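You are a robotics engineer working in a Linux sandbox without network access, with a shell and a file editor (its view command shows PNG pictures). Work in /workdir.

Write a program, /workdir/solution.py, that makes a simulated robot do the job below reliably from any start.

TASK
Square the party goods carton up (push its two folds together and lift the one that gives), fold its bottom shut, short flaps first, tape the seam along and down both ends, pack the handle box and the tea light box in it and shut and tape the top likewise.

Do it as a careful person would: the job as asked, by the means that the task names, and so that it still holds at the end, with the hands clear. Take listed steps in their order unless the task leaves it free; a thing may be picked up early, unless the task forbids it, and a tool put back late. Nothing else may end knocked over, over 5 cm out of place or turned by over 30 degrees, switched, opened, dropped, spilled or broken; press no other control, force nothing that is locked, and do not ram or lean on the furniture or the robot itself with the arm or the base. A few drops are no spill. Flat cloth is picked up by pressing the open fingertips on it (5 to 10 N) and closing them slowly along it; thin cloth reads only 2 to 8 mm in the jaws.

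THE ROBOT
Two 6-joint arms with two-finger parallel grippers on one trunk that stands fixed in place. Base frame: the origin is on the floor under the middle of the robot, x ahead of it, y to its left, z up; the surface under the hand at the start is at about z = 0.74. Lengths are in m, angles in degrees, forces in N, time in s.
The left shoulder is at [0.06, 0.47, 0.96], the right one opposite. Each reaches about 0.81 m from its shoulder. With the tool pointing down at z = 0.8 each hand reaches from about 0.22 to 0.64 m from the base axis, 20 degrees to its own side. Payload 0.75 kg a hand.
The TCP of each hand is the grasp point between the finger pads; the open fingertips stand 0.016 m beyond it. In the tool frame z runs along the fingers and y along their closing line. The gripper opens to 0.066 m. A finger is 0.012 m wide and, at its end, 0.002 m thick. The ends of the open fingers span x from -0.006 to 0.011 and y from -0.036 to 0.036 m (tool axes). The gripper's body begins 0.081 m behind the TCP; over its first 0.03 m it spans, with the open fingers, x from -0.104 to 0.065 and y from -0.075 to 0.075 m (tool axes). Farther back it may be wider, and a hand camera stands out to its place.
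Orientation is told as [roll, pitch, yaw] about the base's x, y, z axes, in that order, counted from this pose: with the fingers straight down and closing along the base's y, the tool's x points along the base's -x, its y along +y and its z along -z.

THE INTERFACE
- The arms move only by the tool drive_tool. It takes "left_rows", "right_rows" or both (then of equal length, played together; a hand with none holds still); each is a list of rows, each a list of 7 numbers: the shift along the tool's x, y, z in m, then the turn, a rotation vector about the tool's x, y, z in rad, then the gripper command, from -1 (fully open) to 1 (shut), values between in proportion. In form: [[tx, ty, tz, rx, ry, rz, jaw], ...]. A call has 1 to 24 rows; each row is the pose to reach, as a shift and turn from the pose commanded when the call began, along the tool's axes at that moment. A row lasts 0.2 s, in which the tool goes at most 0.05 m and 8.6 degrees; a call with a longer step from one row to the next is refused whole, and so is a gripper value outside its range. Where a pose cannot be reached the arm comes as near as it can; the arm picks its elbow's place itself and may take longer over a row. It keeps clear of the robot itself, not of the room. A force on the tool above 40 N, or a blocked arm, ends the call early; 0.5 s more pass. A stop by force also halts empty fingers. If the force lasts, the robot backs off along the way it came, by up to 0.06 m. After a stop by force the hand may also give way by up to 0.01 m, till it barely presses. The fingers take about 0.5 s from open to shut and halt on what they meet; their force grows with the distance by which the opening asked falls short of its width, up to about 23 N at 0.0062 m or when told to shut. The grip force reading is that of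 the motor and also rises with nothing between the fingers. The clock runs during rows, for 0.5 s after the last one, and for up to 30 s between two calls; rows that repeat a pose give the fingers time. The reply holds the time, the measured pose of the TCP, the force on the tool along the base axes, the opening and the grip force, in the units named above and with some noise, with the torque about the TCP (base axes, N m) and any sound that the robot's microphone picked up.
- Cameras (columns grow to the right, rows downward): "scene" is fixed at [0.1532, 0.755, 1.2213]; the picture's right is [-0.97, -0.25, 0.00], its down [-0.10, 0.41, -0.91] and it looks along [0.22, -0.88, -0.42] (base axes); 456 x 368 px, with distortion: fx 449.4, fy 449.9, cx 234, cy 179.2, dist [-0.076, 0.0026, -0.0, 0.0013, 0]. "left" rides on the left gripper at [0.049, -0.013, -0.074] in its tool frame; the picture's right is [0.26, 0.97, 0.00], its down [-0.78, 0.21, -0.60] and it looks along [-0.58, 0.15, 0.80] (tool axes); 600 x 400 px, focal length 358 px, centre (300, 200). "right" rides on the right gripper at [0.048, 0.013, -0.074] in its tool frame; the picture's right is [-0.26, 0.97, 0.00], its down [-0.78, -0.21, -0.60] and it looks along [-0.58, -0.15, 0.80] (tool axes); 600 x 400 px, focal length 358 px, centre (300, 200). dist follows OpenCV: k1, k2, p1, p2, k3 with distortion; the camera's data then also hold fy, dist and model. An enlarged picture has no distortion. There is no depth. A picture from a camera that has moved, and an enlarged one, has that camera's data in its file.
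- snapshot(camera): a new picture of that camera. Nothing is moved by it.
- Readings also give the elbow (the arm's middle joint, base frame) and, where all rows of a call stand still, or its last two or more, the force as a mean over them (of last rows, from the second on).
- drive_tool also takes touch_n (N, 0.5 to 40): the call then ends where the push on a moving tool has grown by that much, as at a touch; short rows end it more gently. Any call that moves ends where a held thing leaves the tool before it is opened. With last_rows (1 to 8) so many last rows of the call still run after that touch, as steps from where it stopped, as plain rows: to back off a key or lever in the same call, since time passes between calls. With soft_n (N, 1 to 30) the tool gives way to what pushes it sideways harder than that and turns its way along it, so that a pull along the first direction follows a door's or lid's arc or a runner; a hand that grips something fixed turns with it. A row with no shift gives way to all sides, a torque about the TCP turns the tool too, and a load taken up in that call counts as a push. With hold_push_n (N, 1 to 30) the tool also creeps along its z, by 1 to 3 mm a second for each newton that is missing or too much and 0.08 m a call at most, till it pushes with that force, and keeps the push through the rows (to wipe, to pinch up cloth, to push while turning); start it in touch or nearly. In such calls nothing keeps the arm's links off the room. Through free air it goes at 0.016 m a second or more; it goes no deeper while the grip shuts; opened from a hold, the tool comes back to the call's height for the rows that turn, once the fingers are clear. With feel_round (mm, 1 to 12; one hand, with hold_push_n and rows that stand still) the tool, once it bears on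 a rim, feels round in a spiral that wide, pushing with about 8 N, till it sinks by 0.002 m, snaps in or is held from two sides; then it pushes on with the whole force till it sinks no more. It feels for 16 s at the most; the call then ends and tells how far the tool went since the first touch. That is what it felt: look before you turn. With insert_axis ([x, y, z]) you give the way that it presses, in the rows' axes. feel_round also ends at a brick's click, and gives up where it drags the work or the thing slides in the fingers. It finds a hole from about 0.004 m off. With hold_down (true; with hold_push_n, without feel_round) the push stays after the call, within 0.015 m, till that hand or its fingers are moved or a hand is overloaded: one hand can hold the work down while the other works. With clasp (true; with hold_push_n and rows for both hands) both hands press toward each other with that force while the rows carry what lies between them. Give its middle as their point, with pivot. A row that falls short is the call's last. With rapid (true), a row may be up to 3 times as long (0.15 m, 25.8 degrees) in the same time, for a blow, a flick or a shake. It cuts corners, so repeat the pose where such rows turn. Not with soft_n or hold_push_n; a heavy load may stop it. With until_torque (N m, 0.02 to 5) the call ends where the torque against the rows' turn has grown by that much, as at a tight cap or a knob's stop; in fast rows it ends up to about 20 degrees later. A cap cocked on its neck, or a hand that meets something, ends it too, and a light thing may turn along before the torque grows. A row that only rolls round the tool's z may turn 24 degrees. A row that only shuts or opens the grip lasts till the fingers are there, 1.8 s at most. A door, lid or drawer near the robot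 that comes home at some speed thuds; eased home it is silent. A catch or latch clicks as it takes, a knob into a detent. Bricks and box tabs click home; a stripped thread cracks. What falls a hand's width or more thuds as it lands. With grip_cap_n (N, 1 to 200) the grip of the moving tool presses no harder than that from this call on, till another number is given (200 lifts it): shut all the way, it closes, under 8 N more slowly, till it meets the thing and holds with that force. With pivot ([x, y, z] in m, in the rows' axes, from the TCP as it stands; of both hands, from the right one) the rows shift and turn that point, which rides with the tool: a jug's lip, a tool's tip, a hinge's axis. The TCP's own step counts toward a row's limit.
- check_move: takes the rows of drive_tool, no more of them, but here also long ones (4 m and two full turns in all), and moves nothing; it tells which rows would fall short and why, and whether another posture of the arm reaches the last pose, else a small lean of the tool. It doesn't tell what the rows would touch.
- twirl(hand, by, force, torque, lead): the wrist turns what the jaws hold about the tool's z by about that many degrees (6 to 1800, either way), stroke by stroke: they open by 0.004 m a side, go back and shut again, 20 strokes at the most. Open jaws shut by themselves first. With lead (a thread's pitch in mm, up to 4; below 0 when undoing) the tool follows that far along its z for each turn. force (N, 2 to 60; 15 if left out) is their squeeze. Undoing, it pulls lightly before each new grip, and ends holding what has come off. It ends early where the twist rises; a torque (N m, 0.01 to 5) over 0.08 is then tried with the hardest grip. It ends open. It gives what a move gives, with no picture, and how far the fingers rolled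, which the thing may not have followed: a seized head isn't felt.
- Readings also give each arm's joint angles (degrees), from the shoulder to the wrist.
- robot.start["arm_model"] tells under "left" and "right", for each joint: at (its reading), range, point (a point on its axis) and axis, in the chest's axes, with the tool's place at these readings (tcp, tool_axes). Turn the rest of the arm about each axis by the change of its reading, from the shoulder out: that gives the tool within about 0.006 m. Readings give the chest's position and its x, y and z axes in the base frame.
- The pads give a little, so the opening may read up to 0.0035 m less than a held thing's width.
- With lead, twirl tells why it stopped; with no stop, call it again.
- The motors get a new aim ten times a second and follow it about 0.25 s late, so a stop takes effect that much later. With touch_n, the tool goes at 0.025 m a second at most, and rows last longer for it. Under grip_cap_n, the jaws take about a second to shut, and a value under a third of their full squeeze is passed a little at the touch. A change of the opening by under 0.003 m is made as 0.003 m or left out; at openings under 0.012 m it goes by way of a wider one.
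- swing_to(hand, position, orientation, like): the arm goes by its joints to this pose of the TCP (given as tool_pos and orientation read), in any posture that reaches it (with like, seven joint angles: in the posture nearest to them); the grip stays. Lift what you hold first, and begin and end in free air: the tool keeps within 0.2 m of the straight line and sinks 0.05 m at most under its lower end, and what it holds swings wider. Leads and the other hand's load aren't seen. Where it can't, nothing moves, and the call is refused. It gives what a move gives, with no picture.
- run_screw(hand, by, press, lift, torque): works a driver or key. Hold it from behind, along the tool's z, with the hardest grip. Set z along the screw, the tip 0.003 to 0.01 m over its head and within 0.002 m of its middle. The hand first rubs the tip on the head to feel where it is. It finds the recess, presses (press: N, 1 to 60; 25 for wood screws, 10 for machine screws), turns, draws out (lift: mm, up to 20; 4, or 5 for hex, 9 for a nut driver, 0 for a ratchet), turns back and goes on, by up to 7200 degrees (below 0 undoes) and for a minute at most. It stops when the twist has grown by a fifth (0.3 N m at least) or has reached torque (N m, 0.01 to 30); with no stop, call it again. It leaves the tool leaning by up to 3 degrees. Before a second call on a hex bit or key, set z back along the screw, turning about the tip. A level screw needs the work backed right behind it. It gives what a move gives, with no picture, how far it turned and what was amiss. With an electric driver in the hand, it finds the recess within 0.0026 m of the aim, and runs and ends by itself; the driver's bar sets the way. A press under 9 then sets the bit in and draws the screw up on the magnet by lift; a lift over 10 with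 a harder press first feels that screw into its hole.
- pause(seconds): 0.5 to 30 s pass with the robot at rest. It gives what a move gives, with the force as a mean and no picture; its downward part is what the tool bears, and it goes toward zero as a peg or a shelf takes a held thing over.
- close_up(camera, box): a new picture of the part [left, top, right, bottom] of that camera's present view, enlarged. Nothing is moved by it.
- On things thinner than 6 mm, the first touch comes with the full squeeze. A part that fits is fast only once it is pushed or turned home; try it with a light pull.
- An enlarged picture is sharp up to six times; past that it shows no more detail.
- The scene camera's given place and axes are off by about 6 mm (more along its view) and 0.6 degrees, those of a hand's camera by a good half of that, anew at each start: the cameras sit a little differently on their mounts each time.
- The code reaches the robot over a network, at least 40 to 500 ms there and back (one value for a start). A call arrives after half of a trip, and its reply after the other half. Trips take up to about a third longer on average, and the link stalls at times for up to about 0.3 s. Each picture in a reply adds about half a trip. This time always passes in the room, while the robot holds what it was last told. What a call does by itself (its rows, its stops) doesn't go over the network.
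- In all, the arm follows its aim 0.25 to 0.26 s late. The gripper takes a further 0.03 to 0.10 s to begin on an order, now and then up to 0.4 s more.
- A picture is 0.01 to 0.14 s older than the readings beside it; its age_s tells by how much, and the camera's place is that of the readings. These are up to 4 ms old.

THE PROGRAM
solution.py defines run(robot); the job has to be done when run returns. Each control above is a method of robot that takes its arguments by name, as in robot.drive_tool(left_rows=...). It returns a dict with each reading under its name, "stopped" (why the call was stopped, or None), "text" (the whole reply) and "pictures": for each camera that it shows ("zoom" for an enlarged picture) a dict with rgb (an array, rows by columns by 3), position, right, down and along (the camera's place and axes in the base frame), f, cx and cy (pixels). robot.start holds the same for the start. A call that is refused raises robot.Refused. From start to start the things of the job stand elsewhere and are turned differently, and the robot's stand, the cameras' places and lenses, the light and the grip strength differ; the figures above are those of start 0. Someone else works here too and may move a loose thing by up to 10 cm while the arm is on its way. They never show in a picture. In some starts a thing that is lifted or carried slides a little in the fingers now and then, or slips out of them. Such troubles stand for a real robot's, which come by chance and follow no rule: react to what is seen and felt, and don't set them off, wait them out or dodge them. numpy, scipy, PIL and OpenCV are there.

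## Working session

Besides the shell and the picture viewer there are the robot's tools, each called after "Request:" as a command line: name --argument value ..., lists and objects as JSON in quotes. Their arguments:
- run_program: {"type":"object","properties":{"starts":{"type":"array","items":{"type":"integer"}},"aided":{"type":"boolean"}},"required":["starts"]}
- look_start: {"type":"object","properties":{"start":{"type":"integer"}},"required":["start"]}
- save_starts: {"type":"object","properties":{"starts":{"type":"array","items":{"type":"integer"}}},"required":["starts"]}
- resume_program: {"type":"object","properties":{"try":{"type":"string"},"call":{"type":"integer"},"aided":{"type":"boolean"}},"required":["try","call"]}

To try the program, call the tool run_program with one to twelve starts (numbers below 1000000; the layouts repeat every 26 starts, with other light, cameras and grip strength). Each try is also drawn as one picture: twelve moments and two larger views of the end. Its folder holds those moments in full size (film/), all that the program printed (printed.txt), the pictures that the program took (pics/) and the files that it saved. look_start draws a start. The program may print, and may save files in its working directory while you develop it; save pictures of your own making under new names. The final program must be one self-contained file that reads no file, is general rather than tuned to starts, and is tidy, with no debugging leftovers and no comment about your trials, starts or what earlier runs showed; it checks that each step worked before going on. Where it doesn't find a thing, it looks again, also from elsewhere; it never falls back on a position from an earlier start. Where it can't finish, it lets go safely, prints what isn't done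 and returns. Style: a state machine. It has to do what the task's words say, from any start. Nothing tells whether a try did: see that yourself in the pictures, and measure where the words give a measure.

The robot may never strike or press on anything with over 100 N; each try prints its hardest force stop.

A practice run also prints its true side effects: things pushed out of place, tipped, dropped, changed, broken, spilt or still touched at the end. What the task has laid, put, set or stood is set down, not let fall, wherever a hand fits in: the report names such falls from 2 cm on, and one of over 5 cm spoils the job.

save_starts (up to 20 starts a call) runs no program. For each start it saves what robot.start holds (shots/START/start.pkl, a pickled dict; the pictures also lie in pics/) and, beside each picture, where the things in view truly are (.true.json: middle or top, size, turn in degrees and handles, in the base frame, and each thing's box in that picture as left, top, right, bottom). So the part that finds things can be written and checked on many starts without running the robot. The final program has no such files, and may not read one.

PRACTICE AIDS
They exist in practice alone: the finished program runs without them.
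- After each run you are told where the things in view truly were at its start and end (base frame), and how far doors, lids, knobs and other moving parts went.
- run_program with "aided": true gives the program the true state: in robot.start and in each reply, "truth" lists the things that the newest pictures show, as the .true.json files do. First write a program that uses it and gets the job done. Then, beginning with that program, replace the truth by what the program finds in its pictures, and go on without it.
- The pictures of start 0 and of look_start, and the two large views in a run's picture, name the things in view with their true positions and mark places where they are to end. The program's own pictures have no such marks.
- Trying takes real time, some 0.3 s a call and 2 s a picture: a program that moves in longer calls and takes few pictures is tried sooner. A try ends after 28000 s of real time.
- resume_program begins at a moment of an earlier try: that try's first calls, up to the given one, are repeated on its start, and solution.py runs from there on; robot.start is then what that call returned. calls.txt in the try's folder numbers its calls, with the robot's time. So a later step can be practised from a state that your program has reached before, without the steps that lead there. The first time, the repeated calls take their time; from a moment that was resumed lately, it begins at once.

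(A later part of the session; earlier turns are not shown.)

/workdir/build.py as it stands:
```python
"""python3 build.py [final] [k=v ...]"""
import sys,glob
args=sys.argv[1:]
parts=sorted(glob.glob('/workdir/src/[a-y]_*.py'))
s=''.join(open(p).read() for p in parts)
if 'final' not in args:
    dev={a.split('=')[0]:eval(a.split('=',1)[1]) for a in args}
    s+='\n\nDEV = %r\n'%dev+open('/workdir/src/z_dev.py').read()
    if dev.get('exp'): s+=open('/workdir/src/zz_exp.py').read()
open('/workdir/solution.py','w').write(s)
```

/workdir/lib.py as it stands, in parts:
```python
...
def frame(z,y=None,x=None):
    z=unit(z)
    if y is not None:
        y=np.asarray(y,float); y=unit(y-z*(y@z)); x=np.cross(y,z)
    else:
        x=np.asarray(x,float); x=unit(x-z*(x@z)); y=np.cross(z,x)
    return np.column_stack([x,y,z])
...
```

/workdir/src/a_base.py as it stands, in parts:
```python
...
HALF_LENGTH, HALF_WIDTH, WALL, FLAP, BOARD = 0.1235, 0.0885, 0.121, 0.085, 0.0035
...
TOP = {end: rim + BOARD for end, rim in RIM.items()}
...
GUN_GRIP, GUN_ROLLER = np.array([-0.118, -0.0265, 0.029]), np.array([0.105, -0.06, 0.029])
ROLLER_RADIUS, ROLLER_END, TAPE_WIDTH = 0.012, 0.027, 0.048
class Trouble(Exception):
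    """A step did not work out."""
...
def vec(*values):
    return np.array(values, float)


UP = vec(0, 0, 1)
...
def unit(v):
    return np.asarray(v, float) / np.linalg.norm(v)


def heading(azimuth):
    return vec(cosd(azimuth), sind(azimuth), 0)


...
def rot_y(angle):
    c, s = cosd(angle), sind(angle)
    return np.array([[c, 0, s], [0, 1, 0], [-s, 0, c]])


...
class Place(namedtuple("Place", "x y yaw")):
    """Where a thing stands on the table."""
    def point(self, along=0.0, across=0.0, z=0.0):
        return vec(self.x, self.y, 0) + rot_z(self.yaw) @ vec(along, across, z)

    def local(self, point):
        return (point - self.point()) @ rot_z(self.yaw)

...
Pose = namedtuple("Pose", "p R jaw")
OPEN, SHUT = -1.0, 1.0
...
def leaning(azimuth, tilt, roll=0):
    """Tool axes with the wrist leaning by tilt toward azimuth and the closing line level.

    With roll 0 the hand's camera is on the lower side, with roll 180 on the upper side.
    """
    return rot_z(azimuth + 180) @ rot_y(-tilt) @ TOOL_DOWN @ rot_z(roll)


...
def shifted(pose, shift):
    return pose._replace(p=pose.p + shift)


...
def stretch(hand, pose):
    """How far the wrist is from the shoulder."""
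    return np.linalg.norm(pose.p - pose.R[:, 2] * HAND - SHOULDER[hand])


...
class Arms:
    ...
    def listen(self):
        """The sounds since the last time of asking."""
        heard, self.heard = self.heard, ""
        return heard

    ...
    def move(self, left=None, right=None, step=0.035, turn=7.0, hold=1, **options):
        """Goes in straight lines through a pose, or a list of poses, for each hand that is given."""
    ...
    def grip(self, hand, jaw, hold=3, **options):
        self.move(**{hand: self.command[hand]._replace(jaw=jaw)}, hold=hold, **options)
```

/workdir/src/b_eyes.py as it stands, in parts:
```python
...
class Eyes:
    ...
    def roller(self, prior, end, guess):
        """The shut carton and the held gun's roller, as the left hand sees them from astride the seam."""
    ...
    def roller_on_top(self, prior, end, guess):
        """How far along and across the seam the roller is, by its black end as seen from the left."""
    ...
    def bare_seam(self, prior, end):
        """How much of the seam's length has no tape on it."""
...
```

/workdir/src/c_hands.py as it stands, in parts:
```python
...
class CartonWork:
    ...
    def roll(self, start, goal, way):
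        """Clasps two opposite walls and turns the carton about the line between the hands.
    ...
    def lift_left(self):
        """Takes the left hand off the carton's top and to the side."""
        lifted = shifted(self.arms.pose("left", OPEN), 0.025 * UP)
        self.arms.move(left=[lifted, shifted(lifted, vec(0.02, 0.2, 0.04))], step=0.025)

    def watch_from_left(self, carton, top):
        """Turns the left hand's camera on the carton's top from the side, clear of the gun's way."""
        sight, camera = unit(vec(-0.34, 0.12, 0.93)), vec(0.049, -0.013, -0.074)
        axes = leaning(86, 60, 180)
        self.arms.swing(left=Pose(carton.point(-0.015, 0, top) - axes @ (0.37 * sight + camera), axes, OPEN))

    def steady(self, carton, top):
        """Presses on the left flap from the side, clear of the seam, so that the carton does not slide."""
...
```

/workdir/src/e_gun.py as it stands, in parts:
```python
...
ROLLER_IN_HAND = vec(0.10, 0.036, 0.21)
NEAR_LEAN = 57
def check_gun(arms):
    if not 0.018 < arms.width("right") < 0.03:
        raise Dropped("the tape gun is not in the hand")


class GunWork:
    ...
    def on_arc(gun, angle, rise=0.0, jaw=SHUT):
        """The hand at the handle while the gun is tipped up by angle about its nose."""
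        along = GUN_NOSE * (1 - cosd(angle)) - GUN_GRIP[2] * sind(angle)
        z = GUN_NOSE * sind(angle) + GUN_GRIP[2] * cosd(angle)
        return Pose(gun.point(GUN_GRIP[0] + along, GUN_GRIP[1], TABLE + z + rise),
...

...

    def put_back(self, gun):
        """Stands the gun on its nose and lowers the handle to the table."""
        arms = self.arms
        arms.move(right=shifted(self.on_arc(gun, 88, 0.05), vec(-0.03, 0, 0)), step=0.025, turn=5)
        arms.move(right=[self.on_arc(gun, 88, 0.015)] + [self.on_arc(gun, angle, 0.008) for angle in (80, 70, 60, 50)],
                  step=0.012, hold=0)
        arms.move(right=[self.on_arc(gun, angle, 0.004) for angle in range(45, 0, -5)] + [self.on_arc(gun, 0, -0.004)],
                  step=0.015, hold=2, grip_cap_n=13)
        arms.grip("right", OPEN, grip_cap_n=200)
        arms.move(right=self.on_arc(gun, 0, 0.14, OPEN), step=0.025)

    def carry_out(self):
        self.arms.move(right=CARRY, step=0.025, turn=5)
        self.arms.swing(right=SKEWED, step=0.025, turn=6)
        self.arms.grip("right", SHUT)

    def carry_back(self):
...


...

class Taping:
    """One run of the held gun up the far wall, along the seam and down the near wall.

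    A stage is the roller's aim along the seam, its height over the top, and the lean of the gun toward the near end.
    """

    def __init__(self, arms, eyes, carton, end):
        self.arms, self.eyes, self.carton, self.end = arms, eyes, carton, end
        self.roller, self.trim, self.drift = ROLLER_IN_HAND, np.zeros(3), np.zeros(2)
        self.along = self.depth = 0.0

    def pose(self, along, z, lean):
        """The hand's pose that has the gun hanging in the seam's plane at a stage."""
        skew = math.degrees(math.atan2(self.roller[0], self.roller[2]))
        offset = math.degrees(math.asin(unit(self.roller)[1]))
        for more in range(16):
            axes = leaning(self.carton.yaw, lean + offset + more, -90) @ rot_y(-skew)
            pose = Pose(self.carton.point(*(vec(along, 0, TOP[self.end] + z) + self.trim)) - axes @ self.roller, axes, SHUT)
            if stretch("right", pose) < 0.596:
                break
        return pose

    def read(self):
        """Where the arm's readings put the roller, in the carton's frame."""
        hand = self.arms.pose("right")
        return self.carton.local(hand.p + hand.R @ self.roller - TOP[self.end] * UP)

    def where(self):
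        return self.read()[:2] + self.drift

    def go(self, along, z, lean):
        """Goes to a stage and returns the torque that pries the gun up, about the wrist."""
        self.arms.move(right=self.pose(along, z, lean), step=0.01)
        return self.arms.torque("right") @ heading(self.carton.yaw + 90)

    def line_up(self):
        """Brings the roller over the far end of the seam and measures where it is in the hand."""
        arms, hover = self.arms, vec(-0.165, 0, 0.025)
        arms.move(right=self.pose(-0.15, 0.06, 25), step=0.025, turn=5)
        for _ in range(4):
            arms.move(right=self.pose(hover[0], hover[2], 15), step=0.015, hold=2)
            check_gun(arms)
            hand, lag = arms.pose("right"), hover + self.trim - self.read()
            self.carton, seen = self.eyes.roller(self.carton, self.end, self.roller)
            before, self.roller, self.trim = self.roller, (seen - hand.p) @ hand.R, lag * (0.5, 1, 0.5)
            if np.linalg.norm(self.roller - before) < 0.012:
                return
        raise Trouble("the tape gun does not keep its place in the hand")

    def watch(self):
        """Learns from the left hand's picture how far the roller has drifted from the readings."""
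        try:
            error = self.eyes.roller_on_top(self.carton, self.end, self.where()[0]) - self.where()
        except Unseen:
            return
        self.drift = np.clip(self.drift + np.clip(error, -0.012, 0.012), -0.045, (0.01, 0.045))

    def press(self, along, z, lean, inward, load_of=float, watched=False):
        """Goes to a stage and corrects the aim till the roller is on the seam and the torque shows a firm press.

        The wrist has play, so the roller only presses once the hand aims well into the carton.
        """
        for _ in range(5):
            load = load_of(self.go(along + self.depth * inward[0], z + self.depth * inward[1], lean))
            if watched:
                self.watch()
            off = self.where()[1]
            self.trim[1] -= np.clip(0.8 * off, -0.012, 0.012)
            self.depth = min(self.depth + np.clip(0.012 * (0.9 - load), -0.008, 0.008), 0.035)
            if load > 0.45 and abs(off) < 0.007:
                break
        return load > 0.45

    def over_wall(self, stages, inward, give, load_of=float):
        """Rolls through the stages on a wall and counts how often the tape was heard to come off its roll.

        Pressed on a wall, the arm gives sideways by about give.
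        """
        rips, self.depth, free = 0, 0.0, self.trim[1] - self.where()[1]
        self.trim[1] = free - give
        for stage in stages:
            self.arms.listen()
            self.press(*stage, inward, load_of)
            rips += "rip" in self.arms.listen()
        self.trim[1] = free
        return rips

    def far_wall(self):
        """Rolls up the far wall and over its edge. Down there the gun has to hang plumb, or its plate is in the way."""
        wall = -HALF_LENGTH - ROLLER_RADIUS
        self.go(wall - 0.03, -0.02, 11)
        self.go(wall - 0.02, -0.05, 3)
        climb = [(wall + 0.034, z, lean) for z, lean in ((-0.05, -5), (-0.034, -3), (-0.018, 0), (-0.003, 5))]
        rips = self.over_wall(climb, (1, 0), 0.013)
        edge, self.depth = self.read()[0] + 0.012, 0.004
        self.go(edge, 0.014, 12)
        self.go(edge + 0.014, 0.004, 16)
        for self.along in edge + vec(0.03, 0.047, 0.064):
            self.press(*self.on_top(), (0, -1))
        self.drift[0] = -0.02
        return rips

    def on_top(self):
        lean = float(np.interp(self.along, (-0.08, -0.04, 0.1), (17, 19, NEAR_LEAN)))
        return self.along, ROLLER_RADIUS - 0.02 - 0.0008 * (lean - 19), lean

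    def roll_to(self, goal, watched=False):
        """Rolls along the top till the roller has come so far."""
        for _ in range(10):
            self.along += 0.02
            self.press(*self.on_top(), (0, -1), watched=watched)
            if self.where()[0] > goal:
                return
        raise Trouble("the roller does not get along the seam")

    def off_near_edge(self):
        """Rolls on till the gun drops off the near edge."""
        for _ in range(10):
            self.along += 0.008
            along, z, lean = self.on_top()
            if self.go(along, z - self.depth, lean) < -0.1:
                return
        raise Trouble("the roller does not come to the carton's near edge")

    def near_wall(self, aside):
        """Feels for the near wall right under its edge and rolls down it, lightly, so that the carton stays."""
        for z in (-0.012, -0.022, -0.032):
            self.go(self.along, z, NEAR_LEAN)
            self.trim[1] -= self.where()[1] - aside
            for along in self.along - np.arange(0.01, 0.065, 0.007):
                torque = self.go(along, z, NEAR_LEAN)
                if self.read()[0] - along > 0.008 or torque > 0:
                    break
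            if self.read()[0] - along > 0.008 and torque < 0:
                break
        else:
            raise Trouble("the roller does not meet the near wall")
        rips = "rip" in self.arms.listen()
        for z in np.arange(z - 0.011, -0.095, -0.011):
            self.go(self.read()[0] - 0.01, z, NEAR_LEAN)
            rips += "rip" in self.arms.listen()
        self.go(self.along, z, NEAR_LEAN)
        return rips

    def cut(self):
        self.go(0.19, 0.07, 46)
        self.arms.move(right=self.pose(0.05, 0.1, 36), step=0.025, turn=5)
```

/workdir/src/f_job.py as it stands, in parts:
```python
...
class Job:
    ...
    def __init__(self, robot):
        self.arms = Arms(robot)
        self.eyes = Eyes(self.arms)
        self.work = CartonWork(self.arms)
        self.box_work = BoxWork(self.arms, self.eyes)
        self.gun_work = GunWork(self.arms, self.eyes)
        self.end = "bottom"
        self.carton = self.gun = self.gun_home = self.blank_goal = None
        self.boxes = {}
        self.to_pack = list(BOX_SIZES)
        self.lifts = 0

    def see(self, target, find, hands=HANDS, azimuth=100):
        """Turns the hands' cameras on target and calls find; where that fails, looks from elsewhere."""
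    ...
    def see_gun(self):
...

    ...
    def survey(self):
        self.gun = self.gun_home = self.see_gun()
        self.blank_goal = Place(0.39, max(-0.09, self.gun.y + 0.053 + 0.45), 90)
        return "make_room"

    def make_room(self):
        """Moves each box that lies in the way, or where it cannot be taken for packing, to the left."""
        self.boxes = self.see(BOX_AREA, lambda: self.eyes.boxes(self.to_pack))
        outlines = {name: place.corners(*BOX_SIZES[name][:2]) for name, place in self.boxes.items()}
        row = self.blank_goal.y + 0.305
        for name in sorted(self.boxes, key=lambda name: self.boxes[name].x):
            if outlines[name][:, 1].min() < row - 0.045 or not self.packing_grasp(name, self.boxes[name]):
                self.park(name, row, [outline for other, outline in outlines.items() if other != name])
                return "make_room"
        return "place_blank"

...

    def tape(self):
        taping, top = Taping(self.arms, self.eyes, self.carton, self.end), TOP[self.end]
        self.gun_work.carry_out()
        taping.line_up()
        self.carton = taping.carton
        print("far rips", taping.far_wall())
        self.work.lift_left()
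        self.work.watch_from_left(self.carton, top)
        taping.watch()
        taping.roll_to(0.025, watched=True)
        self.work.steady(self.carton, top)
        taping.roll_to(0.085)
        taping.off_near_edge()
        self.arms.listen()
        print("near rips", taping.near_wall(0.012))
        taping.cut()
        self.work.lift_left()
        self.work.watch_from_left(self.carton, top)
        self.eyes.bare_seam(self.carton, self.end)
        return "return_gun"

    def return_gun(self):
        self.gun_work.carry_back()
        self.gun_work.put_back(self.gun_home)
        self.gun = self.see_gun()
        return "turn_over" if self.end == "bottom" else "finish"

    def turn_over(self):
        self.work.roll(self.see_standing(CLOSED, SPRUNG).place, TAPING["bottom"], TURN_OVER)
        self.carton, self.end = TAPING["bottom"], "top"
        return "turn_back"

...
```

```bash
cd /workdir && tail -27 runs/100_start14/tape.txt
```

```text
[239] (-63 -13 18) side -5 read (-80 -3 7) est (-80 -3) true(-93 -13 12) lean 24 C(365 -140 165.6) F(-4 -5 8) T0.57 w22.0  rip
[242] (-46 -18 19) side -3 read (-66 -2 5) est (-66 -2) true(-78 -13 11) lean 26 C(365 -140 165.6) F(-4 -5 8) T0.69 w22.0 
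[248] (-26 -24 23) side -1 read (-48 0 1) est (-60 1) true*(-67 -4 11) lean 31 C(364 -132 166.0) F(-3 -5 8) T0.87 w22.1  rip
[252] (-6 -28 28) side 0 read (-25 -1 -4) est (-39 -3) true*(-46 -10 11) lean 37 C(364 -132 166.0) F(-1 -6 8) T0.92 w22.2  rip
[256] (14 -32 34) side 6 read (-3 4 -9) est (-17 -2) true*(-21 -6 10) lean 42 C(364 -132 166.0) F(-2 -2 4) T0.84 w22.2  rip
[260] (34 -38 39) side 11 read (20 8 -12) est (4 -1) true*(3 -6 11) lean 48 C(364 -132 166.0) F(-2 -1 5) T0.63 w22.2  rip
[264] (54 -45 44) side 15 read (37 10 -14) est (24 -3) true*(25 -8 11) lean 53 C(364 -132 166.0) F(-1 -1 7) T0.90 w22.2  rip
[271] (74 -50 50) side 20 read (58 17 -19) est (51 -1) true*(49 -2 11) lean 60 C(364 -132 166.0) F(-1 -1 7) T1.03 w22.6  rip
[274] (94 -52 55) side 21 read (75 21 -20) est (68 4) true*(69 -1 12) lean 67 C(364 -132 166.0) F(-4 3 5) T1.20 w22.6  rip
[277] (114 -50 57) side 18 read (96 17 -20) est (89 0) true*(91 -4 11) lean 68 C(364 -132 166.0) F(-6 3 3) T1.17 w22.7  rip
[280] (122 -47 57) side 17 read (106 17 -20) est (99 0) true*(101 -2 12) lean 67 C(364 -132 166.0) F(-5 4 3) T0.97 w22.7 
[283] (130 -47 57) side 17 read (114 17 -20) est (107 0) true*(110 -2 11) lean 67 C(364 -132 166.0) F(-6 4 3) T0.93 w22.7  rip
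[286] (138 -47 57) side 17 read (122 18 -20) est (115 1) true*(117 -1 12) lean 67 C(364 -132 166.0) F(-5 3 2) T1.06 w22.7 
[289] (146 -47 57) side 17 read (143 21 -42) est (136 4) true*(151 0 -34) lean 55 C(364 -132 166.0) F(-4 4 -4) T-0.32 w21.7 
[292] (146 -12 57) side 17 read (143 21 -13) est (136 4) true*(149 3 -5) lean 56 C(364 -132 166.0) F(2 -1 -9) T-0.45 w21.8 
[295] (136 -12 57) side 26 read (135 28 -10) est (128 11) true*(140 11 0) lean 57 C(364 -132 166.0) F(7 -5 -5) T-0.29 w21.8 
[298] (129 -12 57) side 26 read (131 29 -11) est (124 12) true*(136 11 -2) lean 56 C(364 -132 166.0) F(7 -5 -5) T-0.44 w21.8 
[301] (122 -12 57) side 26 read (131 27 -15) est (124 10) true*(137 7 -5) lean 55 C(364 -132 166.0) F(11 -4 -6) T-0.77 w21.8 
[304] (121 -23 57) side 26 read (131 27 -22) est (124 10) true*(136 9 -12) lean 55 C(364 -132 166.0) F(6 -1 -1) T-0.68 w21.8 
[307] (121 -34 57) side 26 read (130 26 -33) est (123 9) true*(137 6 -24) lean 54 C(364 -132 166.0) F(4 -0 -1) T-0.73 w21.8 
[310] (120 -45 57) side 26 read (129 26 -42) est (122 9) true*(135 7 -32) lean 55 C(364 -132 166.0) F(4 1 -1) T-0.71 w21.8 
[313] (119 -56 57) side 26 read (128 25 -53) est (121 8) true*(138 3 -46) lean 53 C(364 -132 166.0) F(6 1 -1) T-0.80 w21.8 
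[316] (118 -67 57) side 26 read (127 25 -64) est (120 8) true*(136 2 -56) lean 54 C(364 -132 166.0) F(4 0 -0) T-0.80 w21.8 
[319] (117 -78 57) side 26 read (127 25 -75) est (120 8) true*(136 2 -67) lean 54 C(364 -132 166.0) F(3 -0 -1) T-0.72 w21.8 
[322] (117 -89 57) side 26 read (126 24 -86) est (119 7) true*(136 1 -78) lean 54 C(364 -132 166.0) F(4 -0 -2) T-0.73 w21.8 
[325] (146 -89 57) side 26 read (141 29 -85) est (134 12) true*(150 6 -77) lean 55 C(364 -132 166.0) F(-6 5 -3) T-0.50 w21.8 
[328] (190 70 46) side 26 read (191 28 71) est (184 11) true*(194 16 77) lean 45 C(364 -132 166.0) F(-1 0 -8) T-0.38 w21.8  snap
```

```bash
cd /workdir && sed -i 's/for z in (-0.012, -0.022, -0.032):/for z in (-0.015, -0.025, -0.035):/; s/- along > 0.008/- along > 0.015/g; s/self.go(self.read()\[0\] - 0.01, z/self.go(self.read()[0] - 0.018, z/; s/np.arange(0.01, 0.065, 0.007)/np.arange(0.012, 0.075, 0.007)/' src/e_gun.py && python3 build.py "resume=('089_start14',197)" states=1 "roller='scene'" && python3 -c "import solution"
```

```text
(no output)
```

Request:
resume_program --try "089_start14" --call 197 --aided true

```text
start 14: the program ran to its end; ended at 560 s after 141 calls; force stops 0; side effects: tape gun is still touched; picture: runs/101_start14/film.png
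truly, at the start (base frame, m): party goods carton middle [0.442, -0.072, 0.742], turned -72.0 degrees; handle box middle [0.407, 0.299, 0.759], turned 96.0 degrees; party goods carton inside top [0.39, -0.089, 0.828], turned -72.0 degrees; tea light box middle [0.561, 0.269, 0.758], turned 33.0 degrees; party goods carton left bottom flap middle [0.336, -0.07, 0.749], turned to 0.0 degrees (shut 90.0, open 0.0); party goods carton front bottom flap middle [0.343, -0.104, 0.742], turned to 0.0 degrees (shut 90.0, open 0.0); party goods carton left wall middle [0.431, -0.039, 0.749], turned to 2.0 degrees (shut 90.0, open 0.0); party goods carton back bottom flap middle [0.396, -0.266, 0.752], turned to 0.0 degrees (shut 90.0, open 0.0); party goods carton back wall middle [0.495, -0.234, 0.752], turned to 178.0 degrees (shut 90.0, open 0.0); party goods carton left top flap middle [0.526, -0.008, 0.749], turned to 0.0 degrees (shut 90.0, open 0.0); party goods carton front top flap middle [0.541, -0.04, 0.742], turned to 0.0 degrees (shut 90.0, open 0.0); party goods carton back top flap middle [0.594, -0.201, 0.752], turned to -0.0 degrees (shut 90.0, open 0.0)
truly, at the end (base frame, m): party goods carton middle [0.342, -0.213, 0.886], turned -14.0 degrees; handle box middle [0.365, 0.317, 0.759], turned -176.0 degrees; party goods carton inside top [0.362, -0.128, 0.941], turned -14.0 degrees; tea light box middle [0.548, 0.315, 0.758], turned 3.0 degrees; blue tape gun middle [0.246, -0.137, 1.188], turned -6.0 degrees; party goods carton back bottom flap middle [0.379, -0.087, 0.947], turned to 90.3 degrees (shut 90.0, open 0.0); party goods carton back wall middle [0.389, -0.045, 0.886], turned to 92.2 degrees (shut 90.0, open 0.0); party goods carton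 right bottom flap middle [0.442, -0.146, 0.941], turned to 92.8 degrees (shut 90.0, open 0.0); party goods carton left bottom flap middle [0.288, -0.112, 0.941], turned to 93.2 degrees (shut 90.0, open 0.0); party goods carton front bottom flap middle [0.352, -0.171, 0.947], turned to 90.2 degrees (shut 90.0, open 0.0); party goods carton right wall middle [0.484, -0.158, 0.886], turned to 87.8 degrees (shut 90.0, open 0.0); party goods carton left wall middle [0.247, -0.1, 0.886], turned to 87.8 degrees (shut 90.0, open 0.0); party goods carton back top flap middle [0.388, -0.047, 0.783], turned to 2.1 degrees (shut 90.0, open 0.0); party goods carton left top flap middle [0.247, -0.1, 0.787], turned to 0.1 degrees (shut 90.0, open 0.0)
truly, parts that move: party goods carton left bottom flap turns from 90 (shut) to 0 (open) degrees: 0 at the start, 0 to 93.3 on the way, 93.2 at the end; party goods carton front bottom flap turns from 90 (shut) to 0 (open) degrees: 0 at the start, 0 to 90.4 on the way, 90.2 at the end; party goods carton left wall turns from 90 (shut) to 0 (open) degrees: 2 at the start, 2 to 87.8 on the way, 87.8 at the end; party goods carton back bottom flap turns from 90 (shut) to 0 (open) degrees: 0 at the start, 0 to 90.3 on the way, 90.3 at the end; party goods carton back wall turns from 90 (shut) to 0 (open) degrees: 178 at the start, 92.2 to 178 on the way, 92.2 at the end; party goods carton left top flap turns from 90 (shut) to 0 (open) degrees: 0 at the start, 0 to 0.2 on the way, 0.1 at the end; party goods carton front top flap turns from 90 (shut) to 0 (open) degrees: 0 at the start, 0 to 0 on the way, 0 at the end; party goods carton back top flap turns from 90 (shut) to 0 (open) degrees: -0 at the start, -0.3 to 2.1 on the way, 2.1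 at the end
== [198] tape t=399
      seam 1 0.0 0.48
   [206] roller (366 -138 165.8) at (-156 44 988) hand (136 29 172) sup 0.89 0.87
      seam -3 1.5 0.48
   [209] roller (366 -140 165.6) at (-161 -1 957) hand (138 31 173) sup 0.86 0.86
far rips 3
      seam -2 0.3 0.20
   [245] roller_on_top (-79 -2) true (-84 -4) sup 0.67
      seam -5 1.2 0.19
   [249] roller_on_top (-64 -3) true (-68 -4) sup 0.60
      seam -2 0.0 0.17
   [253] roller_on_top (-44 -7) true (-46 -9) sup 0.57
      seam 0 0.6 0.16
   [257] roller_on_top (-21 -7) true (-24 -10) sup 0.67
      seam -0 0.0 0.18
   [261] roller_on_top (8 -4) true (3 -5) sup 0.73
      seam 0 -0.9 0.18
   [265] roller_on_top (32 -5) true (24 -6) sup 0.72
near rips 2
      seam 1 -0.9 0.29
   [338] bare_seam 0.0 sup 0.70
```

```bash
cd /workdir && tail -17 runs/101_start14/tape.txt
```

```text
[286] (138 -45 57) side 17 read (122 18 -18) est (115 1) true*(117 -1 12) lean 67 C(364 -132 166.0) F(-6 4 2) T0.97 w22.6 
[289] (146 -45 57) side 17 read (143 22 -40) est (136 5) true*(151 3 -34) lean 55 C(364 -132 166.0) F(-2 3 -4) T-0.32 w21.8 
[292] (146 -15 57) side 17 read (144 20 -19) est (137 3) true*(151 2 -13) lean 56 C(364 -132 166.0) F(1 -1 -9) T-0.46 w21.8 
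[295] (134 -15 57) side 26 read (134 30 -15) est (126 12) true*(140 11 -9) lean 55 C(364 -132 166.0) F(6 -6 -6) T-0.26 w21.8 
[298] (127 -15 57) side 26 read (131 30 -16) est (123 13) true*(137 12 -10) lean 55 C(364 -132 166.0) F(9 -4 -4) T-0.52 w21.8 
[301] (120 -15 57) side 26 read (130 28 -19) est (122 11) true*(137 8 -13) lean 54 C(364 -132 166.0) F(9 -5 -4) T-0.73 w21.8 
[304] (113 -15 57) side 26 read (127 27 -19) est (120 9) true*(138 6 -17) lean 52 C(364 -132 166.0) F(12 -5 -4) T-0.95 w22.0  rip
[307] (106 -15 57) side 26 read (123 25 -21) est (115 8) true*(138 2 -22) lean 50 C(364 -132 166.0) F(12 -6 -6) T-1.08 w22.4  rip
[310] (105 -26 57) side 26 read (122 24 -28) est (114 7) true*(136 1 -28) lean 50 C(364 -132 166.0) F(8 -0 -2) T-1.03 w22.4 
[313] (104 -37 57) side 26 read (121 24 -37) est (114 6) true*(137 1 -39) lean 49 C(364 -132 166.0) F(8 2 -0) T-1.07 w22.4 
[316] (103 -48 57) side 26 read (120 23 -48) est (113 6) true*(135 -2 -48) lean 50 C(364 -132 166.0) F(6 1 -0) T-1.06 w22.4  rip
[319] (102 -59 57) side 26 read (119 23 -59) est (112 6) true*(136 -2 -61) lean 49 C(364 -132 166.0) F(7 1 -0) T-1.06 w22.6 
[322] (101 -70 57) side 26 read (119 22 -70) est (111 5) true*(137 -3 -73) lean 49 C(364 -132 166.0) F(6 1 -2) T-1.06 w22.6 
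[325] (101 -81 57) side 26 read (118 22 -80) est (110 5) true*(137 -5 -83) lean 49 C(365 -132 166.0) F(7 1 0) T-0.99 w22.6 
[328] (100 -92 57) side 26 read (117 21 -90) est (110 4) true*(136 -7 -93) lean 49 C(365 -132 166.0) F(6 0 0) T-1.01 w22.6 
[331] (146 -92 57) side 26 read (141 28 -88) est (134 11) true*(159 2 -92) lean 52 C(365 -132 166.0) F(-6 4 -3) T-0.50 w22.6 
[334] (190 70 46) side 26 read (191 29 69) est (183 12) true*(201 17 66) lean 41 C(365 -132 166.0) F(-1 -1 -8) T-0.37 w22.6  snap
```

```bash
cd /workdir && python3 - <<'EOF'
s=open('src/e_gun.py').read()
a=s.index('    def put_back(');b=s.index('    def carry_out')
s=s[:a]+'''    def put_back(self, gun, roller):
        """Sets the gun's nose on the table and lowers the handle; roller tells how the gun hangs in the hand."""
        arms = self.arms
        steep = float(np.clip(0.75 * (90 - math.degrees(math.atan2(roller[0], roller[2]))), 30, 62))
        slide = np.clip(math.hypot(roller[0], roller[2]) - (GUN_ROLLER - GUN_GRIP)[0], -0.03, 0.03)
        gun = Place(*gun.point(-slide)[:2], gun.yaw)
        arms.move(right=shifted(self.on_arc(gun, steep, 0.07), vec(-0.03, 0, 0)), step=0.025, turn=5)
        check_gun(arms)
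        arms.move(right=self.on_arc(gun, steep, 0.0), step=0.015, hold=0)
        arms.move(right=[self.on_arc(gun, angle, 0.002) for angle in np.linspace(steep, 0, 10)[1:-1]]
                  + [self.on_arc(gun, 0, -0.002)], step=0.015, hold=2, grip_cap_n=13)
        arms.grip("right", OPEN, grip_cap_n=200)
        arms.move(right=self.on_arc(gun, 0, 0.14, OPEN), step=0.025)

'''+s[b:]
a=s.index('class Taping')
s=s[:a]+'''class Taping:
    """One run of the held gun up the far wall, along the seam and down the near wall.

    A stage is the roller's aim along the seam, its height over the top, and the lean of the gun toward the near end.
    The tape is heard to rip off its roll as it sticks, some three times on the way over a wall.
    """

    def __init__(self, arms, eyes, carton, end):
        self.arms, self.eyes, self.carton, self.end = arms, eyes, carton, end
        self.roller, self.trim, self.drift = ROLLER_IN_HAND, np.zeros(3), np.zeros(2)
        self.along = self.depth = 0.0
        self.rips = 0

    def pose(self, along, z, lean):
        """The hand's pose that has the gun hanging in the seam's plane at a stage."""
        skew = math.degrees(math.atan2(self.roller[0], self.roller[2]))
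        offset = math.degrees(math.asin(unit(self.roller)[1]))
        for more in range(16):
            axes = leaning(self.carton.yaw, lean + offset + more, -90) @ rot_y(-skew)
            pose = Pose(self.carton.point(*(vec(along, 0, TOP[self.end] + z) + self.trim)) - axes @ self.roller, axes, SHUT)
            if stretch("right", pose) < 0.596:
                break
        return pose

    def read(self):
        """Where the arm's readings put the roller, in the carton's frame."""
        hand = self.arms.pose("right")
        return self.carton.local(hand.p + hand.R @ self.roller - TOP[self.end] * UP)

    def where(self):
        return self.read()[:2] + self.drift

    def go(self, along, z, lean):
        """Goes to a stage and returns the torque that pries the gun up."""
        self.arms.move(right=self.pose(along, z, lean), step=0.01)
        self.rips += "rip" in self.arms.listen()
        check_gun(self.arms)
        return self.arms.torque("right") @ heading(self.carton.yaw + 90)

    def line_up(self):
        """Brings the roller over the far end of the seam and measures where it is in the hand."""
        arms, hover = self.arms, vec(-0.165, 0, 0.025)
        arms.move(right=self.pose(-0.15, 0.06, 25), step=0.025, turn=5)
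        for _ in range(4):
            arms.move(right=self.pose(hover[0], hover[2], 15), step=0.015, hold=2)
            check_gun(arms)
            hand, lag = arms.pose("right"), hover + self.trim - self.read()
            self.carton, seen = self.eyes.roller(self.carton, self.end, self.roller)
            before, self.roller, self.trim = self.roller, (seen - hand.p) @ hand.R, lag * (0.5, 1, 0.5)
            if np.linalg.norm(self.roller - before) < 0.012:
                return
        raise Trouble("the tape gun does not keep its place in the hand")

    def watch(self):
        """Learns from the left hand's picture how far the roller has drifted from the readings."""
        try:
            error = self.eyes.roller_on_top(self.carton, self.end, self.where()[0]) - self.where()
        except Unseen:
            return
        self.drift = np.clip(self.drift + np.clip(error, -0.012, 0.012), -0.045, (0.01, 0.045))

    def press(self, along, z, lean, inward, watched=False):
        """Goes to a stage and corrects the aim till the roller is on the seam and the torque shows a firm press.

        The wrist has play, so the roller only presses once the hand aims well into the carton.
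        """
        for _ in range(5):
            torque = self.go(along + self.depth * inward[0], z + self.depth * inward[1], lean)
            if watched:
                self.watch()
            off = self.where()[1]
            self.trim[1] -= np.clip(0.8 * off, -0.012, 0.012)
            self.depth = min(self.depth + np.clip(0.012 * (0.9 - torque), -0.008, 0.008), 0.035)
            if torque > 0.45 and abs(off) < 0.007:
                return

    def wall(self, roll, rips):
        """Rolls over a wall, and again to either side till the tape was heard to stick; returns how often it was."""
        self.rips, start, best = rips, self.drift[1], (-1, None)
        for shift in (0, 0.013, -0.013, 0.026, -0.026):
            before, self.drift[1] = self.rips, start + shift
            roll()
            best = max(best, (self.rips - before, self.drift[1]), key=lambda pair: pair[0])
            if self.rips >= 3 or (self.rips == 2 and shift < 0):
                break
        self.drift[1] = best[1]
        return self.rips

    def up_far_wall(self):
        """Down the wall the gun has to hang plumb, or its plate is in the way; pressing there, the arm gives sideways."""
        wall = -HALF_LENGTH - ROLLER_RADIUS
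        self.go(wall - 0.03, self.read()[2].clip(-0.02, 0.02), 11)
        self.go(wall - 0.02, -0.054, 3)
        free, self.depth = self.trim[1] - self.where()[1], 0.0
        self.trim[1], touches = free - 0.013, []
        for z, lean in ((-0.054, -5), (-0.038, -3), (-0.022, 0), (-0.009, 3), (0.002, 6)):
            self.press(wall + 0.034, z, lean, (1, 0))
            touches.append(self.read()[0])
        self.trim[1], self.along = free, float(np.median(touches))

    def over_far_edge(self):
        """Rounds the edge and tapes the first of the seam, as far as the left hand leaves room."""
        edge, self.depth, self.rips = self.along + 0.014, 0.004, 0
        self.go(edge, 0.014, 12)
        self.trim[1] -= self.where()[1]
        self.go(edge + 0.014, 0.004, 16)
        for self.along in edge + vec(0.03, 0.047, 0.064):
            self.press(*self.on_top(), (0, -1))
        self.drift[0] = -0.018
        return self.rips

    def on_top(self):
        lean = float(np.interp(self.along, (-0.08, -0.04, 0.1), (17, 19, NEAR_LEAN)))
        return self.along, ROLLER_RADIUS - 0.02 - 0.0008 * (lean - 19), lean

    def roll_to(self, goal, watched=False):
        """Rolls along the top till the roller has come so far."""
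        for _ in range(10):
            self.along += 0.018
            self.press(*self.on_top(), (0, -1), watched)
            if self.where()[0] > goal:
                return
        raise Trouble("the roller does not get along the seam")

    def off_near_edge(self):
        """Rolls on till the gun drops off the near edge."""
        for _ in range(10):
            self.along += 0.008
            along, z, lean = self.on_top()
            if self.go(along, z - self.depth, lean) < -0.1:
                return
        raise Trouble("the roller does not come to the carton's near edge")

    def down_near_wall(self):
        """Feels for the wall right under its edge and rolls down it, gently, so that the carton stays."""
        for z in (-0.014, -0.024, -0.034):
            self.go(self.along, z, NEAR_LEAN)
            self.trim[1] -= self.where()[1] - 0.011
            for along in self.along - np.arange(0.012, 0.075, 0.007):
                torque = self.go(along, z, NEAR_LEAN)
                if self.read()[0] - along > 0.015 or torque > 0:
                    break
            if self.read()[0] - along > 0.015 and torque < 0:
                break
        else:
            raise Trouble("the roller does not meet the near wall")
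        for z in np.arange(z - 0.012, z - 0.05, -0.012):
            self.go(self.read()[0] - 0.018, z, NEAR_LEAN)
        self.go(self.along + 0.005, z, NEAR_LEAN)

    def cut(self):
        """Draws the gun away till the tape breaks on its blade."""
        self.go(0.19, 0.07, 46)
        self.arms.move(right=self.pose(0.05, 0.1, 36), step=0.025, turn=5)
'''
open('src/e_gun.py','w').write(s)
s=open('src/f_job.py').read()
a=s.index('    def tape(self)'); b=s.index('    def turn_over')
s=s[:a]+'''    def tape(self):
        taping, top = Taping(self.arms, self.eyes, self.carton, self.end), TOP[self.end]
        self.gun_work.carry_out()
        taping.line_up()
        self.carton, self.roller = taping.carton, taping.roller
        print("far rips", taping.wall(taping.up_far_wall, 0), taping.over_far_edge())
        self.work.lift_left()
        self.work.watch_from_left(self.carton, top)
        taping.watch()
        taping.roll_to(0.025, watched=True)
        self.work.steady(self.carton, top)
        taping.roll_to(0.085)
        taping.off_near_edge()
        print("near rips", taping.wall(taping.down_near_wall, 0))
        taping.cut()
        self.work.lift_left()
        self.work.watch_from_left(self.carton, top)
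        self.eyes.bare_seam(self.carton, self.end)
        return "return_gun"

    def return_gun(self):
        self.gun_work.carry_back()
        self.gun_work.put_back(self.gun_home, self.roller)
        self.gun = self.see_gun()
        return "turn_over" if self.end == "bottom" else "finish"

'''+s[b:]
s=s.replace('''        self.lifts = 0
''','''        self.lifts = 0
        self.roller = ROLLER_IN_HAND
''')
s=s.replace("outlines[name][:, 1].min() < row - 0.045","outlines[name][:, 1].min() < row - (0.07 if name in self.parked else 0.045)").replace('''        self.boxes = {}
''','''        self.boxes, self.parked = {}, set()
''').replace('''                return "make_room"
        return "place_blank"''','''                self.parked.add(name)
                return "make_room"
        return "place_blank"''')
open('src/f_job.py','w').write(s)
EOF
python3 build.py "resume=('089_start14',197)" && python3 -c "import solution"
```

```text
(no output)
```

Request:
resume_program --try "089_start14" --call 197 --aided true

```text
start 14: the program ran to its end; ended at 590 s after 92 calls; force stops 0; side effects: parcel back is still touched; picture: runs/102_start14/film.png
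truly, at the start (base frame, m): party goods carton middle [0.442, -0.072, 0.742], turned -72.0 degrees; handle box middle [0.407, 0.299, 0.759], turned 96.0 degrees; party goods carton inside top [0.39, -0.089, 0.828], turned -72.0 degrees; tea light box middle [0.561, 0.269, 0.758], turned 33.0 degrees; party goods carton left bottom flap middle [0.336, -0.07, 0.749], turned to 0.0 degrees (shut 90.0, open 0.0); party goods carton front bottom flap middle [0.343, -0.104, 0.742], turned to 0.0 degrees (shut 90.0, open 0.0); party goods carton left wall middle [0.431, -0.039, 0.749], turned to 2.0 degrees (shut 90.0, open 0.0); party goods carton back bottom flap middle [0.396, -0.266, 0.752], turned to 0.0 degrees (shut 90.0, open 0.0); party goods carton back wall middle [0.495, -0.234, 0.752], turned to 178.0 degrees (shut 90.0, open 0.0); party goods carton left top flap middle [0.526, -0.008, 0.749], turned to 0.0 degrees (shut 90.0, open 0.0); party goods carton front top flap middle [0.541, -0.04, 0.742], turned to 0.0 degrees (shut 90.0, open 0.0); party goods carton back top flap middle [0.594, -0.201, 0.752], turned to -0.0 degrees (shut 90.0, open 0.0)
truly, at the end (base frame, m): party goods carton middle [0.342, -0.187, 0.876], turned 163.0 degrees; handle box middle [0.365, 0.317, 0.759], turned -176.0 degrees; tea light box middle [0.548, 0.315, 0.758], turned 3.0 degrees; party goods carton back wall middle [0.412, -0.029, 0.887], turned to 92.2 degrees (shut 90.0, open 0.0); party goods carton front top flap middle [0.434, -0.23, 0.899], turned to -0.7 degrees (shut 90.0, open 0.0); party goods carton back top flap middle [0.504, -0.072, 0.91], turned to 0.9 degrees (shut 90.0, open 0.0); party goods carton back bottom flap middle [0.341, -0.043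, 0.872], turned to 90.3 degrees (shut 90.0, open 0.0); party goods carton right wall middle [0.351, -0.1, 1.0], turned to 87.8 degrees (shut 90.0, open 0.0); party goods carton front bottom flap middle [0.306, -0.123, 0.864], turned to 90.2 degrees (shut 90.0, open 0.0); party goods carton right bottom flap middle [0.311, -0.078, 0.946], turned to 90.1 degrees (shut 90.0, open 0.0); party goods carton right top flap middle [0.44, -0.141, 1.022], turned to 0.6 degrees (shut 90.0, open 0.0); party goods carton left bottom flap middle [0.343, -0.092, 0.792], turned to 90.6 degrees (shut 90.0, open 0.0); party goods carton left wall middle [0.403, -0.116, 0.763], turned to 87.8 degrees (shut 90.0, open 0.0); party goods carton left top flap middle [0.491, -0.157, 0.785], turned to 0.1 degrees (shut 90.0, open 0.0); carton leaflet middle [0.752, -0.024, 0.873], turned -93.0 degrees; blue tape gun middle [0.585, -0.523, 0.769], turned 24.0 degrees
truly, parts that move: party goods carton left bottom flap turns from 90 (shut) to 0 (open) degrees: 0 at the start, 0 to 93.3 on the way, 90.6 at the end; party goods carton front bottom flap turns from 90 (shut) to 0 (open) degrees: 0 at the start, 0 to 90.4 on the way, 90.2 at the end; party goods carton left wall turns from 90 (shut) to 0 (open) degrees: 2 at the start, 2 to 87.8 on the way, 87.8 at the end; party goods carton back bottom flap turns from 90 (shut) to 0 (open) degrees: 0 at the start, 0 to 90.3 on the way, 90.3 at the end; party goods carton back wall turns from 90 (shut) to 0 (open) degrees: 178 at the start, 92.2 to 178 on the way, 92.2 at the end; party goods carton left top flap turns from 90 (shut) to 0 (open) degrees: 0 at the start, 0 to 0.2 on the way, 0.1 at the end; party goods carton front top flap turns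 from 90 (shut) to 0 (open) degrees: 0 at the start, -0.8 to 0 on the way, -0.7 at the end; party goods carton back top flap turns from 90 (shut) to 0 (open) degrees: -0 at the start, -0.6 to 5.3 on the way, 0.9 at the end
== [198] tape t=399
      seam -1 0.6 0.47
   [206] roller (364 -139 165.8) at (-159 46 988) hand (139 27 173) sup 0.89 0.86
      seam -3 1.5 0.47
   [209] roller (365 -140 165.6) at (-154 -4 959) hand (135 35 171) sup 0.86 0.84
far rips 3 2
      seam -1 -0.3 0.21
   [224] roller_on_top (-85 2) true (-88 -2) sup 0.63
      seam -6 0.6 0.20
   [226] roller_on_top (-67 0) true (-72 -4) sup 0.65
      seam -4 0.0 0.18
   [228] roller_on_top (-48 -7) true (-52 -10) sup 0.67
      seam 0 0.6 0.17
   [230] roller_on_top (-28 -7) true (-31 -9) sup 0.69
      seam -0 0.6 0.18
   [232] roller_on_top (-27 -2) true (-31 -4) sup 0.69
      seam 0 0.6 0.18
   [234] roller_on_top (-6 -4) true (-9 -6) sup 0.67
      seam 0 -0.6 0.19
   [236] roller_on_top (15 -3) true (12 -4) sup 0.70
      seam 0 -0.6 0.18
   [238] roller_on_top (36 -2) true (33 -3) sup 0.71
near rips 3
      seam 0 -0.6 0.29
   [266] bare_seam 0.0 sup 0.75
== [266] return_gun t=521
   [277] gun (618 -487 25.3)err(3 12 1.3) sup 0.73
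== [277] turn_over t=555
   [282] standing (371 -121 166.9)err(7 6 0.9) skew -2 short [90. 85.] long [85. 88.] | bbf=90 fbf=90 lbf=93 lw=88 sup 0.91 0.83
span 0.003
TROUBLE stopped in row 4 (left hand): the arm was blocked (hand on something outside) [('turn_over', 1612), ('roll', 952), ('both', 303), ('move', 287)]
left [ 0.4247 -0.0225  0.9418] [36.2, 45.9, 0.0, 78.9, 101.1, 68.1, -39.8] [-5.2, 3.9, 0.4]
right [ 0.3679 -0.2298  0.9415] [9.8, 17.5, 0.0, 138.6, 109.1, 77.8, -72.0] [-0.3, 0.6, -1.8]
```

```bash
cd /workdir && cat runs/102_start14/printed.txt | grep -v seam\ 
```

```text
== [198] tape t=399
   [206] roller (364 -139 165.8) at (-159 46 988) hand (139 27 173) sup 0.89 0.86
   [209] roller (365 -140 165.6) at (-154 -4 959) hand (135 35 171) sup 0.86 0.84
far rips 3 2
   [224] roller_on_top (-85 2) true (-88 -2) sup 0.63
   [226] roller_on_top (-67 0) true (-72 -4) sup 0.65
   [228] roller_on_top (-48 -7) true (-52 -10) sup 0.67
   [230] roller_on_top (-28 -7) true (-31 -9) sup 0.69
   [232] roller_on_top (-27 -2) true (-31 -4) sup 0.69
   [234] roller_on_top (-6 -4) true (-9 -6) sup 0.67
   [236] roller_on_top (15 -3) true (12 -4) sup 0.70
   [238] roller_on_top (36 -2) true (33 -3) sup 0.71
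near rips 3
== [266] return_gun t=521
   [277] gun (618 -487 25.3)err(3 12 1.3) sup 0.73
== [277] turn_over t=555
   [282] standing (371 -121 166.9)err(7 6 0.9) skew -2 short [90. 85.] long [85. 88.] | bbf=90 fbf=90 lbf=93 lw=88 sup 0.91 0.83
span 0.003
TROUBLE stopped in row 4 (left hand): the arm was blocked (hand on something outside) [('turn_over', 1612), ('roll', 952), ('both', 303), ('move', 287)]
left [ 0.4247 -0.0225  0.9418] [36.2, 45.9, 0.0, 78.9, 101.1, 68.1, -39.8] [-5.2, 3.9, 0.4]
right [ 0.3679 -0.2298  0.9415] [9.8, 17.5, 0.0, 138.6, 109.1, 77.8, -72.0] [-0.3, 0.6, -1.8]
```

```bash
cd /workdir; ls; wc -l src/*.py; cat build.py
```

```text
__pycache__
build.py
chroma.py
dev.py
dry.py
dry2.py
j2.py
job.py
lay.py
lib.py
looks.py
mont.py
pics
runs
shots
solution.py
src
start0
t.py
view
vt.py
vt1.py
vt2.py
vt3.py
  335 src/a_base.py
  456 src/b_eyes.py
  307 src/c_hands.py
  106 src/d_boxes.py
  230 src/e_gun.py
  196 src/f_job.py
  160 src/z_dev.py
   42 src/zz_exp.py
 1832 total
"""python3 build.py [final] [k=v ...]"""
import sys,glob
args=sys.argv[1:]
parts=sorted(glob.glob('/workdir/src/[a-y]_*.py'))
s=''.join(open(p).read() for p in parts)
if 'final' not in args:
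    dev={a.split('=')[0]:eval(a.split('=',1)[1]) for a in args}
    s+='\n\nDEV = %r\n'%dev+open('/workdir/src/z_dev.py').read()
    if dev.get('exp'): s+=open('/workdir/src/zz_exp.py').read()
open('/workdir/solution.py','w').write(s)
```

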